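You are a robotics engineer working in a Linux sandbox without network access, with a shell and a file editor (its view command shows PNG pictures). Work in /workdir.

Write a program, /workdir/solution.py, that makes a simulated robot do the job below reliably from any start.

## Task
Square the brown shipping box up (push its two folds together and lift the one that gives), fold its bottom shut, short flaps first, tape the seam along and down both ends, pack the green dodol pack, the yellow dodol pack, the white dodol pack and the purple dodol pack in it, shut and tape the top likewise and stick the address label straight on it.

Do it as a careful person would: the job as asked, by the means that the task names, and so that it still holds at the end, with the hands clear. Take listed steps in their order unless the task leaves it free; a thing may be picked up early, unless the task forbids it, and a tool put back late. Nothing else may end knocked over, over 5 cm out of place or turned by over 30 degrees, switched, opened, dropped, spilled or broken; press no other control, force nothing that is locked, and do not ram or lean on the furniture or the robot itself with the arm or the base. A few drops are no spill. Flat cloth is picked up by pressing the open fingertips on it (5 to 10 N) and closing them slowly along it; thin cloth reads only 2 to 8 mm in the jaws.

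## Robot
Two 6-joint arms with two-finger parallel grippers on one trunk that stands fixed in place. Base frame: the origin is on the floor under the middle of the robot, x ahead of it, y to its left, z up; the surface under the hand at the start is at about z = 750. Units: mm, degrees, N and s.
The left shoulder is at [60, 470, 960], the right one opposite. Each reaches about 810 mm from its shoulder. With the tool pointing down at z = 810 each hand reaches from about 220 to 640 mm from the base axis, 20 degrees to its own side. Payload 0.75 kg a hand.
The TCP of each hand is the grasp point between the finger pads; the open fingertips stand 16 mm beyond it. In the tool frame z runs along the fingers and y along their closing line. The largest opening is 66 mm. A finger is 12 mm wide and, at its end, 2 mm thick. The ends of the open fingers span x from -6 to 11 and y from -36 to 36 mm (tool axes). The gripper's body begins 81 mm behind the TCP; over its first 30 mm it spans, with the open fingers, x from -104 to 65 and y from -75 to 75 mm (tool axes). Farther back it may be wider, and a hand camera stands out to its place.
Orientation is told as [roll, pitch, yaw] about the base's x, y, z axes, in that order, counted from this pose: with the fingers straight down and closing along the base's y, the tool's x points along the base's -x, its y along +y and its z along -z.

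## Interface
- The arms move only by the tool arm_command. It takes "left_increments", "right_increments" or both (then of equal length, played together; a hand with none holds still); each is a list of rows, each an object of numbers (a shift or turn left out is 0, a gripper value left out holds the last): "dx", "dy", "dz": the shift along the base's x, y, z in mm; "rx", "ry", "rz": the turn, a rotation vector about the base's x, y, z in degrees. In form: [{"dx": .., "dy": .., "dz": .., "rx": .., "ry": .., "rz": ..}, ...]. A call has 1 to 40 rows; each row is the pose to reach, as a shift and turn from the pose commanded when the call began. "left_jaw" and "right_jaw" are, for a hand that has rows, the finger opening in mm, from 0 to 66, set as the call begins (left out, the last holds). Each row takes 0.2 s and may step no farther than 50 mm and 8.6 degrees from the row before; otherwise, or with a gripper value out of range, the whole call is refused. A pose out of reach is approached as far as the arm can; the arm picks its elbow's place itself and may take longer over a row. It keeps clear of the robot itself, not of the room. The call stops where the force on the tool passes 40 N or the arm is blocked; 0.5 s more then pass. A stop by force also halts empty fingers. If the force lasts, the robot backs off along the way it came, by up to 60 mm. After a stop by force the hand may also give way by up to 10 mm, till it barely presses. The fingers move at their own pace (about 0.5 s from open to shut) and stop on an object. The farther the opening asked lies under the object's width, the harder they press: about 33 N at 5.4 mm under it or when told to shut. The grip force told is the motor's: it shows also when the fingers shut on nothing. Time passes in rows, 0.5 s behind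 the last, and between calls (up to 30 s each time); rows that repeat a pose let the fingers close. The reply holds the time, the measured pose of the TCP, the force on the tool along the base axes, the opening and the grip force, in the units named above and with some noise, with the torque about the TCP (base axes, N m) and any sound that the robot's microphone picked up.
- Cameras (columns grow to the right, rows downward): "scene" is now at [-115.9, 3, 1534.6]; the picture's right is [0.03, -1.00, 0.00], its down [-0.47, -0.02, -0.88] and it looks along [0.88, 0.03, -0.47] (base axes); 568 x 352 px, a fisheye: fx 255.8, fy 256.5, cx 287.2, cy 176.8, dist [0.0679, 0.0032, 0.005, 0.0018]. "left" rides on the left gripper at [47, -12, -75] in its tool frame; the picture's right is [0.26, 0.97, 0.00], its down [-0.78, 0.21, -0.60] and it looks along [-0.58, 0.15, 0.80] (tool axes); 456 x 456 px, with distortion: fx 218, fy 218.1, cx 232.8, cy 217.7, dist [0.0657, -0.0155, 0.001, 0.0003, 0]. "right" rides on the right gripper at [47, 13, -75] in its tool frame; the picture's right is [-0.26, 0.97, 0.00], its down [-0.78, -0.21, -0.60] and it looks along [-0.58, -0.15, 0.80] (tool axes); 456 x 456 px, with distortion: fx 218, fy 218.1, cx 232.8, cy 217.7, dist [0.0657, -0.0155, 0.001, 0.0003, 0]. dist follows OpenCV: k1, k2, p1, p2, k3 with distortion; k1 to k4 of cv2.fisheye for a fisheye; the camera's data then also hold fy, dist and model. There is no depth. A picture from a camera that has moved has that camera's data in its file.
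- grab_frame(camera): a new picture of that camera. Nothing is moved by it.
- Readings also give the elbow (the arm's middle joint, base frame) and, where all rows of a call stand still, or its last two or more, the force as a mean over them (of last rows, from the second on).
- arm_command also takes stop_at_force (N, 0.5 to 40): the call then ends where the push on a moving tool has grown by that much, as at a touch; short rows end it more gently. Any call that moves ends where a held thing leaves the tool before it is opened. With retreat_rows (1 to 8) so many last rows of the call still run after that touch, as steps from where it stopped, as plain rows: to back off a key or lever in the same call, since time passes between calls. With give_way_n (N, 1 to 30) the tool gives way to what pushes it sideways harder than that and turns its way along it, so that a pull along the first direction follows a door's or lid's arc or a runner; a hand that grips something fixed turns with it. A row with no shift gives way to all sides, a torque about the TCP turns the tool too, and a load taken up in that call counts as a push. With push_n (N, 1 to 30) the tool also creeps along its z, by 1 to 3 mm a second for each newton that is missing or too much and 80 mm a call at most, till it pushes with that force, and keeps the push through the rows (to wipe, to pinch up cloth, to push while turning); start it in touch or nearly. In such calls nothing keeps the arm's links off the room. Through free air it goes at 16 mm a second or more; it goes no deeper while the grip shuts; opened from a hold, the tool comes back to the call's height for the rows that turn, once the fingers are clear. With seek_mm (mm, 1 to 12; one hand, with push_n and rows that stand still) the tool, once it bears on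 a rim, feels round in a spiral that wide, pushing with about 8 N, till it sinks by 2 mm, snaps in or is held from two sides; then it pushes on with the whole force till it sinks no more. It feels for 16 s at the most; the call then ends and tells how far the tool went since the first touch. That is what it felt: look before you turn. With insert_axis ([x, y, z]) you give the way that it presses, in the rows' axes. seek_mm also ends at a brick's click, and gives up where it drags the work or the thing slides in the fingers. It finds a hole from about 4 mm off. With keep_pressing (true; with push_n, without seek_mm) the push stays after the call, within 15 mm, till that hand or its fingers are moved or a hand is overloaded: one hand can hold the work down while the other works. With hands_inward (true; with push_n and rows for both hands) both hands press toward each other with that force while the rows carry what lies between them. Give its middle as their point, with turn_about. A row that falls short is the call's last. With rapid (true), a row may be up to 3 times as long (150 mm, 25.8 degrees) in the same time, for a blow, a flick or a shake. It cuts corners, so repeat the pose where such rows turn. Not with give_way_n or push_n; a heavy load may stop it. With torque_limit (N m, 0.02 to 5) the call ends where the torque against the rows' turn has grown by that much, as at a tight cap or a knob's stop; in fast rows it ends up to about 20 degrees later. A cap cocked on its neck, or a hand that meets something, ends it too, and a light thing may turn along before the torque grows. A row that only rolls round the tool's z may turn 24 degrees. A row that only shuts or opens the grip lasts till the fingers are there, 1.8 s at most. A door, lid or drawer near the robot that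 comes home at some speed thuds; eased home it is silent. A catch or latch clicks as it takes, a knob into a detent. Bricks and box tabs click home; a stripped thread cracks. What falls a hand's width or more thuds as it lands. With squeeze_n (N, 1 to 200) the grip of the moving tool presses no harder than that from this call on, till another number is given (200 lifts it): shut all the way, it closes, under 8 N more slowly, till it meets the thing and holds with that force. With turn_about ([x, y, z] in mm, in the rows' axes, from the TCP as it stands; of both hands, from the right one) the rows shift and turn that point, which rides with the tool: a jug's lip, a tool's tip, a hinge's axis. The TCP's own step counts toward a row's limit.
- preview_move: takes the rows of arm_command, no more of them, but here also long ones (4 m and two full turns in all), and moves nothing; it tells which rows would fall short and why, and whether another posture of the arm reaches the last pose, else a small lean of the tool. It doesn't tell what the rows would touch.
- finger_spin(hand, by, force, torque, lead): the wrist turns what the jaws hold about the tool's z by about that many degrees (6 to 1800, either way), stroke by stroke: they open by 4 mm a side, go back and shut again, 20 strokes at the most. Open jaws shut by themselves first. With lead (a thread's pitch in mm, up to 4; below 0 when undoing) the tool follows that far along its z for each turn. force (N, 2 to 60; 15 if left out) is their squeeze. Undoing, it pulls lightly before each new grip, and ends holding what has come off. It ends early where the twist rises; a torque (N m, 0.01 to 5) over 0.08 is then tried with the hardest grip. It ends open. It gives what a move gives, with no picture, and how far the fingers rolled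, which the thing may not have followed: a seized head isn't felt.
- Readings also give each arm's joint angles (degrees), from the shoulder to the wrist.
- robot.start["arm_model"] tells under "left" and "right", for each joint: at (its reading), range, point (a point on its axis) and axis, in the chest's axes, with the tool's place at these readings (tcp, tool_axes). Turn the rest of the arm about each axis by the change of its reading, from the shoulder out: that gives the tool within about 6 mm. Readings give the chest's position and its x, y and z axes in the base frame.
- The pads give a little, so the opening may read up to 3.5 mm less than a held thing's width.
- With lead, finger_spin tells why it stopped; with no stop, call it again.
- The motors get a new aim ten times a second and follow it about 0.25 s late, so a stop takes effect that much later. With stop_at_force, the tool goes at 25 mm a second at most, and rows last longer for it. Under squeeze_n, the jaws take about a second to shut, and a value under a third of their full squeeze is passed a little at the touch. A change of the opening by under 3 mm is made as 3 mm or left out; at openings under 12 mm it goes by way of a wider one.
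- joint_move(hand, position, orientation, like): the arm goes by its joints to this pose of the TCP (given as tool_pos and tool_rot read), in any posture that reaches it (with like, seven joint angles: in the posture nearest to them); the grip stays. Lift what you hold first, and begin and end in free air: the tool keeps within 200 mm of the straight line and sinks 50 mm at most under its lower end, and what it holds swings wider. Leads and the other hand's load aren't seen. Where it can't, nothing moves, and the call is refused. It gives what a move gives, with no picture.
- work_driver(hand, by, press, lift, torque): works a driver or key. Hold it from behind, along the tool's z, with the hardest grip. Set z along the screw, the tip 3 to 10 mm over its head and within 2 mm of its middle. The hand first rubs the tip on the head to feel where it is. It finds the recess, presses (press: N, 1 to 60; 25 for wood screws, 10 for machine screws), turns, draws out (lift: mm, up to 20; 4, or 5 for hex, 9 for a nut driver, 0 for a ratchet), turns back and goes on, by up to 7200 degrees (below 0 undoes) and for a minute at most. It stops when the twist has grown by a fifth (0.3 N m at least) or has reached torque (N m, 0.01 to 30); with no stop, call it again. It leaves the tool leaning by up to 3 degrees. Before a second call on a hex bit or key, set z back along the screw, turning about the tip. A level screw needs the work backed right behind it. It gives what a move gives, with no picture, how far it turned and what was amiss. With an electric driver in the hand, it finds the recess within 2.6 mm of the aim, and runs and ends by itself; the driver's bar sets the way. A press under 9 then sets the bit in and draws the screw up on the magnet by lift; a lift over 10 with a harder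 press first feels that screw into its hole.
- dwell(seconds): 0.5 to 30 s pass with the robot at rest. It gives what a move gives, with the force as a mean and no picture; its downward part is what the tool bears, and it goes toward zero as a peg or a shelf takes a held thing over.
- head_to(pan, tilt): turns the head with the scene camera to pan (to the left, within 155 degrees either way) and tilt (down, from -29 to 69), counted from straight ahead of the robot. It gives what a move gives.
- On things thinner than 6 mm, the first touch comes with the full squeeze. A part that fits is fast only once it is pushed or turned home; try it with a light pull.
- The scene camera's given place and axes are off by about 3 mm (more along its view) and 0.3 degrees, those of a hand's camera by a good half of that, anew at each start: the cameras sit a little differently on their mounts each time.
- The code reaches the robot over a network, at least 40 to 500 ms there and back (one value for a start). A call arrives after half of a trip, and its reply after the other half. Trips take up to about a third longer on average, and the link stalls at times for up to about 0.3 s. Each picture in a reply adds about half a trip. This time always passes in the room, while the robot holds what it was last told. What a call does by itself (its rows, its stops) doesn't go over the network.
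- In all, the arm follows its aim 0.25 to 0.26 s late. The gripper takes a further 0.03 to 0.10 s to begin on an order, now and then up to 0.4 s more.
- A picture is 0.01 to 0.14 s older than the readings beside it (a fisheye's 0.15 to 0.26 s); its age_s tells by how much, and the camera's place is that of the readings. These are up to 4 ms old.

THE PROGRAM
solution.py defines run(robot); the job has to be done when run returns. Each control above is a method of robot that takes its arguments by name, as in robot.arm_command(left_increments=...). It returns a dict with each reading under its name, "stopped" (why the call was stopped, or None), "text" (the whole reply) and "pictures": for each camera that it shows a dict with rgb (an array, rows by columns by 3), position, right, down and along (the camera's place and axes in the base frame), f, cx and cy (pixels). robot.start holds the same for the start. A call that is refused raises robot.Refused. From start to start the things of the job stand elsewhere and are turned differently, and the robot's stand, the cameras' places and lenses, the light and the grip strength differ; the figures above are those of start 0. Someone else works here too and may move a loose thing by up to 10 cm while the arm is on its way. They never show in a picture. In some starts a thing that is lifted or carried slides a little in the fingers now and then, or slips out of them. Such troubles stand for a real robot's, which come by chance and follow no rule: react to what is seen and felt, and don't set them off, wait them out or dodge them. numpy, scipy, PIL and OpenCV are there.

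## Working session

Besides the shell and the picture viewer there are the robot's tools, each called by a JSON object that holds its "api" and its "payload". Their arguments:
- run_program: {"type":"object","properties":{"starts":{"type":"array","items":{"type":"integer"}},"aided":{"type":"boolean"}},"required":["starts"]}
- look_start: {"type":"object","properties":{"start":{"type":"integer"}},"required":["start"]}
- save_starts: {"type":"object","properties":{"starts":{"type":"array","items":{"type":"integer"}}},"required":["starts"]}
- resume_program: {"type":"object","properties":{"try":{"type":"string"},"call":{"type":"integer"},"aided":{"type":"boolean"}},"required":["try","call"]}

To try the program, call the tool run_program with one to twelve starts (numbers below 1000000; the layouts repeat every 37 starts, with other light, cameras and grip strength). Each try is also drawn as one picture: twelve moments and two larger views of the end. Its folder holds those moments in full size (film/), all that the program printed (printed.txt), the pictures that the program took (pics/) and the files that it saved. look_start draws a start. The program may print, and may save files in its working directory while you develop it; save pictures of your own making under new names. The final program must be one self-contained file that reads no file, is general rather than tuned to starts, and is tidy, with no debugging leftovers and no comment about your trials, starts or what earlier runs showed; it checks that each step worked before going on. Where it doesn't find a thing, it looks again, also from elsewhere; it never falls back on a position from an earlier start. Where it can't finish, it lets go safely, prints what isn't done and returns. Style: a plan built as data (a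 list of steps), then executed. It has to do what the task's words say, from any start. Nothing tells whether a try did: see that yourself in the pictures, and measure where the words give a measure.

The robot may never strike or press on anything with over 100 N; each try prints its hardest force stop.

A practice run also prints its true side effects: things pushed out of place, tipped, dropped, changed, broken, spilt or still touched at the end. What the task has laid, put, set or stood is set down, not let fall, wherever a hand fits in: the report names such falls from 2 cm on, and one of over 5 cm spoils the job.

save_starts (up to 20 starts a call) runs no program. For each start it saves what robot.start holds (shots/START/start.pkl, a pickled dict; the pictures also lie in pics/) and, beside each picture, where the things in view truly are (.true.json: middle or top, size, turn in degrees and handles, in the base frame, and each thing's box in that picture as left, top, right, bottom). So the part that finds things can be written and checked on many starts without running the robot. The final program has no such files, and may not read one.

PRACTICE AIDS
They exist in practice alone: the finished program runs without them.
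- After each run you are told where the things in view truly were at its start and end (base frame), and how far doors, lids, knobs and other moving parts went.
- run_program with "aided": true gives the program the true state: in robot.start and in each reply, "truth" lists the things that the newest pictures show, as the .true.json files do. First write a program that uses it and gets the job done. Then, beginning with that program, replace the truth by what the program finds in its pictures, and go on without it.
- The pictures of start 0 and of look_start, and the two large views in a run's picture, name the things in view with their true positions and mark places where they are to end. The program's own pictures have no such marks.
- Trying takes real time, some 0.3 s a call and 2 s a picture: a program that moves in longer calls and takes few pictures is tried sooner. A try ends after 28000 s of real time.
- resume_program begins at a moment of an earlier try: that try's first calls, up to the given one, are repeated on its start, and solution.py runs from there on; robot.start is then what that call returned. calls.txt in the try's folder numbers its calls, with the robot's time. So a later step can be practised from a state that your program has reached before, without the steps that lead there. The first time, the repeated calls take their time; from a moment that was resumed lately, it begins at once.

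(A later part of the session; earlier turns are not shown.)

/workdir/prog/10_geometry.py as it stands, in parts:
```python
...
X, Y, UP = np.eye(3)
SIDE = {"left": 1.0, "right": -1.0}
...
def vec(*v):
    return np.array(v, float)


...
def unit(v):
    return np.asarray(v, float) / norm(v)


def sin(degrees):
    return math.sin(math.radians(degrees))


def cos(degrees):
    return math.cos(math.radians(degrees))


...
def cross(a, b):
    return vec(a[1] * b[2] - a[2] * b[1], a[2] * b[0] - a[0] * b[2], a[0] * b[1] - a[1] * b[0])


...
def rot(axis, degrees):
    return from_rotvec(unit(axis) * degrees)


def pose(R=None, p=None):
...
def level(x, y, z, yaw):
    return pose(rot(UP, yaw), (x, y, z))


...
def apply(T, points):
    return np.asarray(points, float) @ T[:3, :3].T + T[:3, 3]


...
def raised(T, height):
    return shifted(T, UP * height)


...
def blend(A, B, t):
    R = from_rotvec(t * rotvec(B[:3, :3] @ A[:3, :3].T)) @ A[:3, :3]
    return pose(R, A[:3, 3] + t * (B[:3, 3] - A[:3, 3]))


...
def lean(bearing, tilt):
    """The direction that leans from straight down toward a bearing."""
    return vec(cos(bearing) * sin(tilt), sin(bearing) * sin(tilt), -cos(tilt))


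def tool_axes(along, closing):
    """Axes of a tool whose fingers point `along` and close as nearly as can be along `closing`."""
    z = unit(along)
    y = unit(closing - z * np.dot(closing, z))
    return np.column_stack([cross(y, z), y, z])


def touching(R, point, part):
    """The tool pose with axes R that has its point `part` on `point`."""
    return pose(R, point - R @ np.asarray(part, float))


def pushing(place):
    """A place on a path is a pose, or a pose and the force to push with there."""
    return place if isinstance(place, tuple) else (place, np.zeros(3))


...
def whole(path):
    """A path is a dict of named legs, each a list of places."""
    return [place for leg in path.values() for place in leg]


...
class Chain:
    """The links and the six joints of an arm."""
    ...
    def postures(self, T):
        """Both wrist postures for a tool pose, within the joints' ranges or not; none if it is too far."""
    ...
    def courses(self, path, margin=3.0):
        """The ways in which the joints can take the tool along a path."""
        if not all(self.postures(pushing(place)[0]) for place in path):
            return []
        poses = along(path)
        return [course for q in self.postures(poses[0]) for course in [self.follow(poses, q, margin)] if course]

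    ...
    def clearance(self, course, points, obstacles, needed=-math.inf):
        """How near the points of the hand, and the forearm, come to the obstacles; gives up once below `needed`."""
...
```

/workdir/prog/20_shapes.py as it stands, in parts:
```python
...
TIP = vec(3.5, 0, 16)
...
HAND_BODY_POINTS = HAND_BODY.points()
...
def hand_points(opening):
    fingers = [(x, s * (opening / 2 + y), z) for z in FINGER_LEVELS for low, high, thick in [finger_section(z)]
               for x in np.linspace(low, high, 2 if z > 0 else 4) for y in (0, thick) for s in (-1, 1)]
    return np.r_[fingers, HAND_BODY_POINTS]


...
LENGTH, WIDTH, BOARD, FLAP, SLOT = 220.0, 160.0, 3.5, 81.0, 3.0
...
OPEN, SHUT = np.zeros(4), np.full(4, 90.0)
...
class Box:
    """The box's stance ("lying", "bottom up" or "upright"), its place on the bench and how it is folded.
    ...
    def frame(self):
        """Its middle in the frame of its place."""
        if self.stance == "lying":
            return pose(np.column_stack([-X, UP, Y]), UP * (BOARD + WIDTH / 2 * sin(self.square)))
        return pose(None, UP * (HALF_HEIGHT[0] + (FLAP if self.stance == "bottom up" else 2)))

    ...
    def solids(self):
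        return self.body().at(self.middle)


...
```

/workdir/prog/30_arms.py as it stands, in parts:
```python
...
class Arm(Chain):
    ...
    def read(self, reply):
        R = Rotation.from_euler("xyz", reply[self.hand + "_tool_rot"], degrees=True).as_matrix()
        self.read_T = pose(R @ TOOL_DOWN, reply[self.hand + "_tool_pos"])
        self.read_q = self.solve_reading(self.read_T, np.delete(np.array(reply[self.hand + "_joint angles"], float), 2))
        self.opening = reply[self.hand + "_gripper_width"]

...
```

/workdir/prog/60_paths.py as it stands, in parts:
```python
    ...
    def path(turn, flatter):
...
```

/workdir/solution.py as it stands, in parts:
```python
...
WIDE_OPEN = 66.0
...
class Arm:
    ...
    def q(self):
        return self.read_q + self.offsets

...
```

```bash
cd /workdir; grep -h cpu runs/059*/printed.txt; cat > exp/p4.py <<'E'
import sys; sys.path.insert(0,'/workdir')
from dev import *
A={h:Chain(h) for h in SIDE}
def flip(box, landing, hand, p0,p1, way, ay, pm=0):
    s, corner = SIDE[hand], vec(LENGTH / 2 + BOARD, -WIDTH / 2 - BOARD, 0)
    diagonal, bearing = unit(corner), 45 - 90 * s
    def at(frame, pitch, off=0.0, force=0.0):
        inward = lean(bearing, 90)
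        R = tool_axes(lean(bearing, 90 - pitch), cross(inward, UP))
        depth = WIDE_OPEN / 2 - off - 7.5 * abs(sin(pitch))
        return frame @ touching(R, inward * depth - s * corner, TIP), frame[:3, :3] @ diagonal * s * force
    def aloft(roll, height, yaw=ay):
        return level(390, -45, height, yaw) @ pose(rot(diagonal, way*roll))
    start = raised(box.middle, -17)
    end = raised(Box("upright", landing).middle, 18) @ pose(rot(X, 180))
    return dict(come=[at(raised(start, 60), p0, 55), at(start, p0, 55), at(start, p0, 12)],
                clasp=[at(start, p0), at(start, p0, force=9)], lift=[at(raised(start, 48), p0, force=9)],
                rise=[at(aloft(0, 960), p0, force=9), at(aloft(0, 1010), pm, force=9)],
                roll=[at(aloft(roll, 1010), pm*cos(roll), force=9) for roll in range(15, 181, 15)],
                lower=[at(raised(blend(aloft(180, end[2, 3]), end, 0.5), 100), -p1, force=9),
                       at(raised(end, 20), -p1, force=9)],
                put=[at(raised(end, -4), -p1, force=9)],
                leave=[at(end, -p1), at(end, -p1, 50), at(raised(end, 80), -p1, 60)])
def marg(h,p):
    best=None
    for c in A[h].courses(whole(p),0):
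        m=min(map(joint_margin,c)); s=min(abs(q[4]) for q in c)
        if best is None or min(m,s+3)>best[2]: best=(m,s,min(m,s+3))
    return '  -  ' if best is None else '%2.0f/%-2.0f'%best[:2]
sts=[level(x,y,750,w) for x,y,w in ((385,-40,-22),(385,-40,-12),(385,-40,-34),(370,-90,-22),(410,-30,-22),(360,-40,-22))]
for way in (1,-1):
 for ay,ly in ((-50,-110),(-38,-110),(-30,-100),(-20,-92)):
  for p0,p1 in ((45,45),(25,25),(15,25)):
    print(way,ay,ly,p0,p1,'|'.join(' '.join(marg(h,flip(Box('bottom up',st),level(st[0,3],st[1,3]-35,750,ly),h,p0,p1,way,ay)) for st in sts) for h in SIDE))
E
python3 exp/p4.py
```

```text
cpu 8 [ 0.2  0.5 -0.9  1.8 -2.7  2.1] [-1.2 -0.1  0.1  0.4  0.3  2. ] 234.0 346.0
cpu 7 [ 0.6  0.1 -0.1 -0.1 -1.1  3.2] [-1.  -0.2  0.1  1.6  1.4 -0.1] 278.0 104.0
cpu 8 [ 1.1  0.4 -0.4 -3.   0.4  2.2] [-0.5 -0.1 -0.   2.2  0.8 -0.3] 230.0 160.0
cpu 8 [ 0.8 -0.2  0.2 -1.6 -0.   2.4] [ 0.8 -0.6  0.9 -2.5  0.1  1.3] 274.0 204.0
1 -50 -110 45 45 27/9    -   27/9    -   27/12 21/7 |32/50 22/50 35/50 36/50 27/50 36/50
1 -50 -110 25 25  2/31   -    2/31  0/26  5/32   -  |25/56 13/56 25/56 28/56 20/56 28/56
1 -50 -110 15 25  2/31   -    2/31  0/29  5/32   -  |20/63  8/63 25/63 23/63 15/63 23/63
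1 -38 -110 45 45 12/9    -   12/9    -   12/12 12/7 |27/62 22/62 27/56 27/62 27/62 27/62
1 -38 -110 25 25  2/27   -    2/27  0/25  5/28   -  |25/68 13/68 25/67 27/68 20/68 27/68
1 -38 -110 15 25  2/27   -    2/27  0/25  5/28   -  |20/73  8/73 25/73 23/73 15/73 23/73
1 -30 -100 45 45   -     -     -     -     -     -  |21/69 21/71 21/56 21/69 21/71 21/66
1 -30 -100 25 25   -     -     -     -     -     -  |16/76 13/76 16/67 20/76 11/76 20/76
1 -30 -100 15 25   -     -     -     -     -     -  |16/81  8/81 16/75 20/81 11/81 20/81
1 -20 -92 45 45   -     -     -     -     -     -  |12/69 12/80 12/56 12/69 12/72 12/66
1 -20 -92 25 25   -     -     -     -     -     -  | 7/78  7/86  7/67 12/80   -   12/76
1 -20 -92 15 25   -     -     -     -     -     -  | 7/84  7/90  7/75 12/87   -   12/83
-1 -50 -110 45 45 28/9    -   28/9    -   28/12 28/7 |17/50 13/50 17/50 17/50 17/50 17/50
-1 -50 -110 25 25  4/31   -   18/31  1/26  7/32  1/31|16/56  6/56 16/56 14/56 15/56 17/56
-1 -50 -110 15 25   -     -    9/31   -    1/32   -  |13/63  3/63 16/63 10/63 12/63 15/63
-1 -38 -110 45 45 27/9    -   27/9    -   27/12 27/7 | 8/62  8/62  8/56  8/62  8/62  8/62
-1 -38 -110 25 25  4/27   -   18/27  1/25  7/28  1/27| 8/68  6/68  8/67  8/68  8/68  8/68
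-1 -38 -110 15 25   -     -    9/27   -    1/28   -  | 8/73  3/73  8/73  8/73  8/73  8/73
-1 -30 -100 45 45   -     -     -     -     -     -  | 1/69  1/71  1/56  1/69  1/71  1/66
-1 -30 -100 25 25  4/24   -   18/24  1/23  7/24  1/25| 1/76  1/76  1/67  1/76  1/76  1/76
-1 -30 -100 15 25   -     -    9/24   -    1/24   -  | 1/81  1/81  1/75  1/81  1/81  1/81
-1 -20 -92 45 45   -     -     -     -     -     -  |  -     -     -     -     -     -  
-1 -20 -92 25 25  4/20   -    4/20  1/20  4/20  1/20|  -     -     -     -     -     -  
-1 -20 -92 15 25   -     -    4/28   -    1/27   -  |  -     -     -     -     -     -  
```

```bash
cd /workdir; cat > exp/p5.py <<'E'
exec(open('/workdir/exp/p4.py').read().split('sts=')[0])
np.set_printoptions(precision=0)
for w,p0,p1,way,ay in ((-22,45,45,1,-50),(-22,25,25,1,-50),(-22,25,25,-1,-50),(-12,45,45,1,-50)):
    st=level(385,-40,750,w); p=flip(Box('bottom up',st),level(385,-75,750,-110),'left',p0,p1,way,ay)
    print(w,p0,p1,way,ay)
    q=A['left'].postures(pushing(whole(p)[0])[0])[0]
    for k,leg in p.items():
        for pl in (leg[::4] if k=='roll' else leg[-1:] if k in('clasp','come','leave') else leg):
            if k in('put','lift'): continue
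            print('  ',k,*[x.round().astype(int).tolist() for x in A['left'].postures(pushing(pl)[0])[:1]],end='')
    print()
E
python3 exp/p5.py
```

```text
-22 45 45 1 -50
   come [53, 14, 125, 106, 10, 64]   clasp [54, 15, 122, 101, 10, 70]   rise [37, 16, 98, 51, 51, 94]   rise [30, 23, 111, 108, 72, 44]   roll [30, 22, 111, 106, 70, 30]   roll [31, 17, 113, 106, 60, -27]   roll [34, 14, 119, 118, 55, -95]   lower [46, 14, 109, 51, 23, -67]   lower [52, 23, 113, 96, 9, -106]   leave [50, 7, 124, 66, 12, -77]
-22 25 25 1 -50
   come [51, 20, 134, 158, 41, 10]   clasp [52, 21, 132, 158, 39, 11]   rise [32, 19, 108, 83, 55, 62]   rise [30, 23, 111, 108, 72, 44]   roll [30, 22, 111, 106, 70, 30]   roll [31, 17, 113, 106, 60, -27]   roll [34, 14, 119, 118, 55, -95]   lower [43, 16, 121, 125, 31, -142]   lower [50, 28, 123, 158, 38, -169]   leave [47, 11, 136, 151, 34, -163]
-22 25 25 -1 -50
   come [51, 20, 134, 158, 41, 10]   clasp [52, 21, 132, 158, 39, 11]   rise [32, 19, 108, 83, 55, 62]   rise [30, 23, 111, 108, 72, 44]   roll [30, 23, 112, 110, 74, 57]   roll [32, 23, 116, 121, 76, 109]   roll [34, 19, 121, 130, 69, 165]   lower [43, 16, 121, 125, 31, -142]   lower [50, 28, 123, 158, 38, -169]   leave [47, 11, 136, 151, 34, -163]
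-12 45 45 1 -50
   come [62, 14, 125, -138, 5, -39]   clasp [61, 15, 122, -129, 4, -48]   rise [37, 16, 98, 51, 51, 94]   rise [30, 23, 111, 108, 72, 44]   roll [30, 22, 111, 106, 70, 30]   roll [31, 17, 113, 106, 60, -27]   roll [34, 14, 119, 118, 55, -95]   lower [46, 14, 109, 51, 23, -67]   lower [52, 23, 113, 96, 9, -106]   leave [50, 7, 124, 66, 12, -77]
```

```bash
cd /workdir; cat > exp/p5.py <<'E'
exec(open('/workdir/exp/p4.py').read().split('sts=')[0])
sts=[level(x,y,750,w) for x,y,w in ((385,-40,-25),(385,-40,-12),(385,-40,-38),(370,-90,-25),(370,-90,-15),(410,-30,-22),(360,-40,-22))]
for way in (1,):
 for ay,ly in ((-50,-110),(-50,-120),(-50,-128)):
  for p0,p1 in ((45,45),(55,45),(55,55),(62,55),(30,45)):
    print(way,ay,ly,p0,p1,'|'.join(' '.join(marg(h,flip(Box('bottom up',st),level(st[0,3],st[1,3]-35,750,ly),h,p0,p1,way,ay)) for st in sts) for h in SIDE))
b=Box('bottom up',sts[0],flaps=SHUT); e=Box('upright',level(385,-75,750,-120))
for pp in (45,55,62):
  for h in SIDE:
    p=flip(b,e.place,h,pp,pp,1,-50)
    print(pp,h,'%.0f %.0f'%(b.solids().clearance(apply(p['clasp'][0][0],HAND_BODY_POINTS)),e.solids().clearance(apply(p['leave'][0][0],HAND_BODY_POINTS))),'%.0f %.0f'%(b.solids().clearance(apply(p['clasp'][0][0],hand_points(66))),e.solids().clearance(apply(p['leave'][0][0],hand_points(66)))))
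E
python3 exp/p5.py
```

```text
1 -50 -110 45 45 27/9    -   27/9  27/5    -   27/12 21/7 |35/50 22/50 35/50 36/50 30/50 27/50 36/50
1 -50 -110 55 45 27/9    -   27/9  17/5    -   27/12 15/8 |35/51 25/51 35/51 36/51 34/51 30/51 36/51
1 -50 -110 55 55 27/11   -   27/11 17/11   -   27/13 15/8 |36/51 25/51 36/51 36/51 34/51 30/51 36/51
1 -50 -110 62 55 20/11   -   27/11 11/11   -   19/13  9/8 |36/51 27/51 36/51 36/51 36/51 31/51 36/51
1 -50 -110 30 45 27/9    -   27/9  21/5    -   27/12 13/8 |30/53 15/53 35/53 33/53 24/53 22/53 31/53
1 -50 -120 45 45 27/13   -   27/20 27/9    -   27/12 27/7 |35/50 22/50 36/50 36/50 30/50 27/50 36/50
1 -50 -120 55 45 27/17   -   27/20 17/15   -   27/16 15/11|36/51 25/51 36/51 36/51 34/51 30/51 36/51
1 -50 -120 55 55 27/17   -   27/21 17/15   -   27/16 15/11|36/50 25/50 36/50 36/51 34/51 30/51 36/48
1 -50 -120 62 55 20/21   -   27/21 11/20   -   19/24  9/19|36/50 27/50 36/50 36/51 36/51 31/51 36/48
1 -50 -120 30 45 27/20   -   27/20 21/16   -   27/23 13/18|30/53 15/53 36/53 33/53 24/53 22/53 31/53
1 -50 -128 45 45 27/13   -   27/28 27/9    -   27/12 27/7 |35/48 22/48 36/48 36/50 30/50 27/49 36/46
1 -50 -128 55 45 27/17   -   27/29 17/15   -   27/16 15/11|36/48 25/48 36/48 36/50 34/50 30/49 36/46
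1 -50 -128 55 55 27/17   -   27/30 17/15   -   27/16 15/11|36/43 25/43 36/43 36/44 34/44 30/45 36/41
1 -50 -128 62 55 20/24   -   27/30 11/25   -   19/24  9/21|36/43 27/43 36/43 36/44 36/44 31/45 36/41
1 -50 -128 30 45 27/25   -   27/29 21/20   -   27/24 13/22|30/48 15/48 36/48 33/50 24/50 22/49 31/46
45 left 21 6 -0 -0
45 right 21 6 -0 -0
55 left 18 2 -0 -0
55 right 18 2 -0 -0
62 left 18 1 -0 -0
62 right 18 1 -0 -0
```

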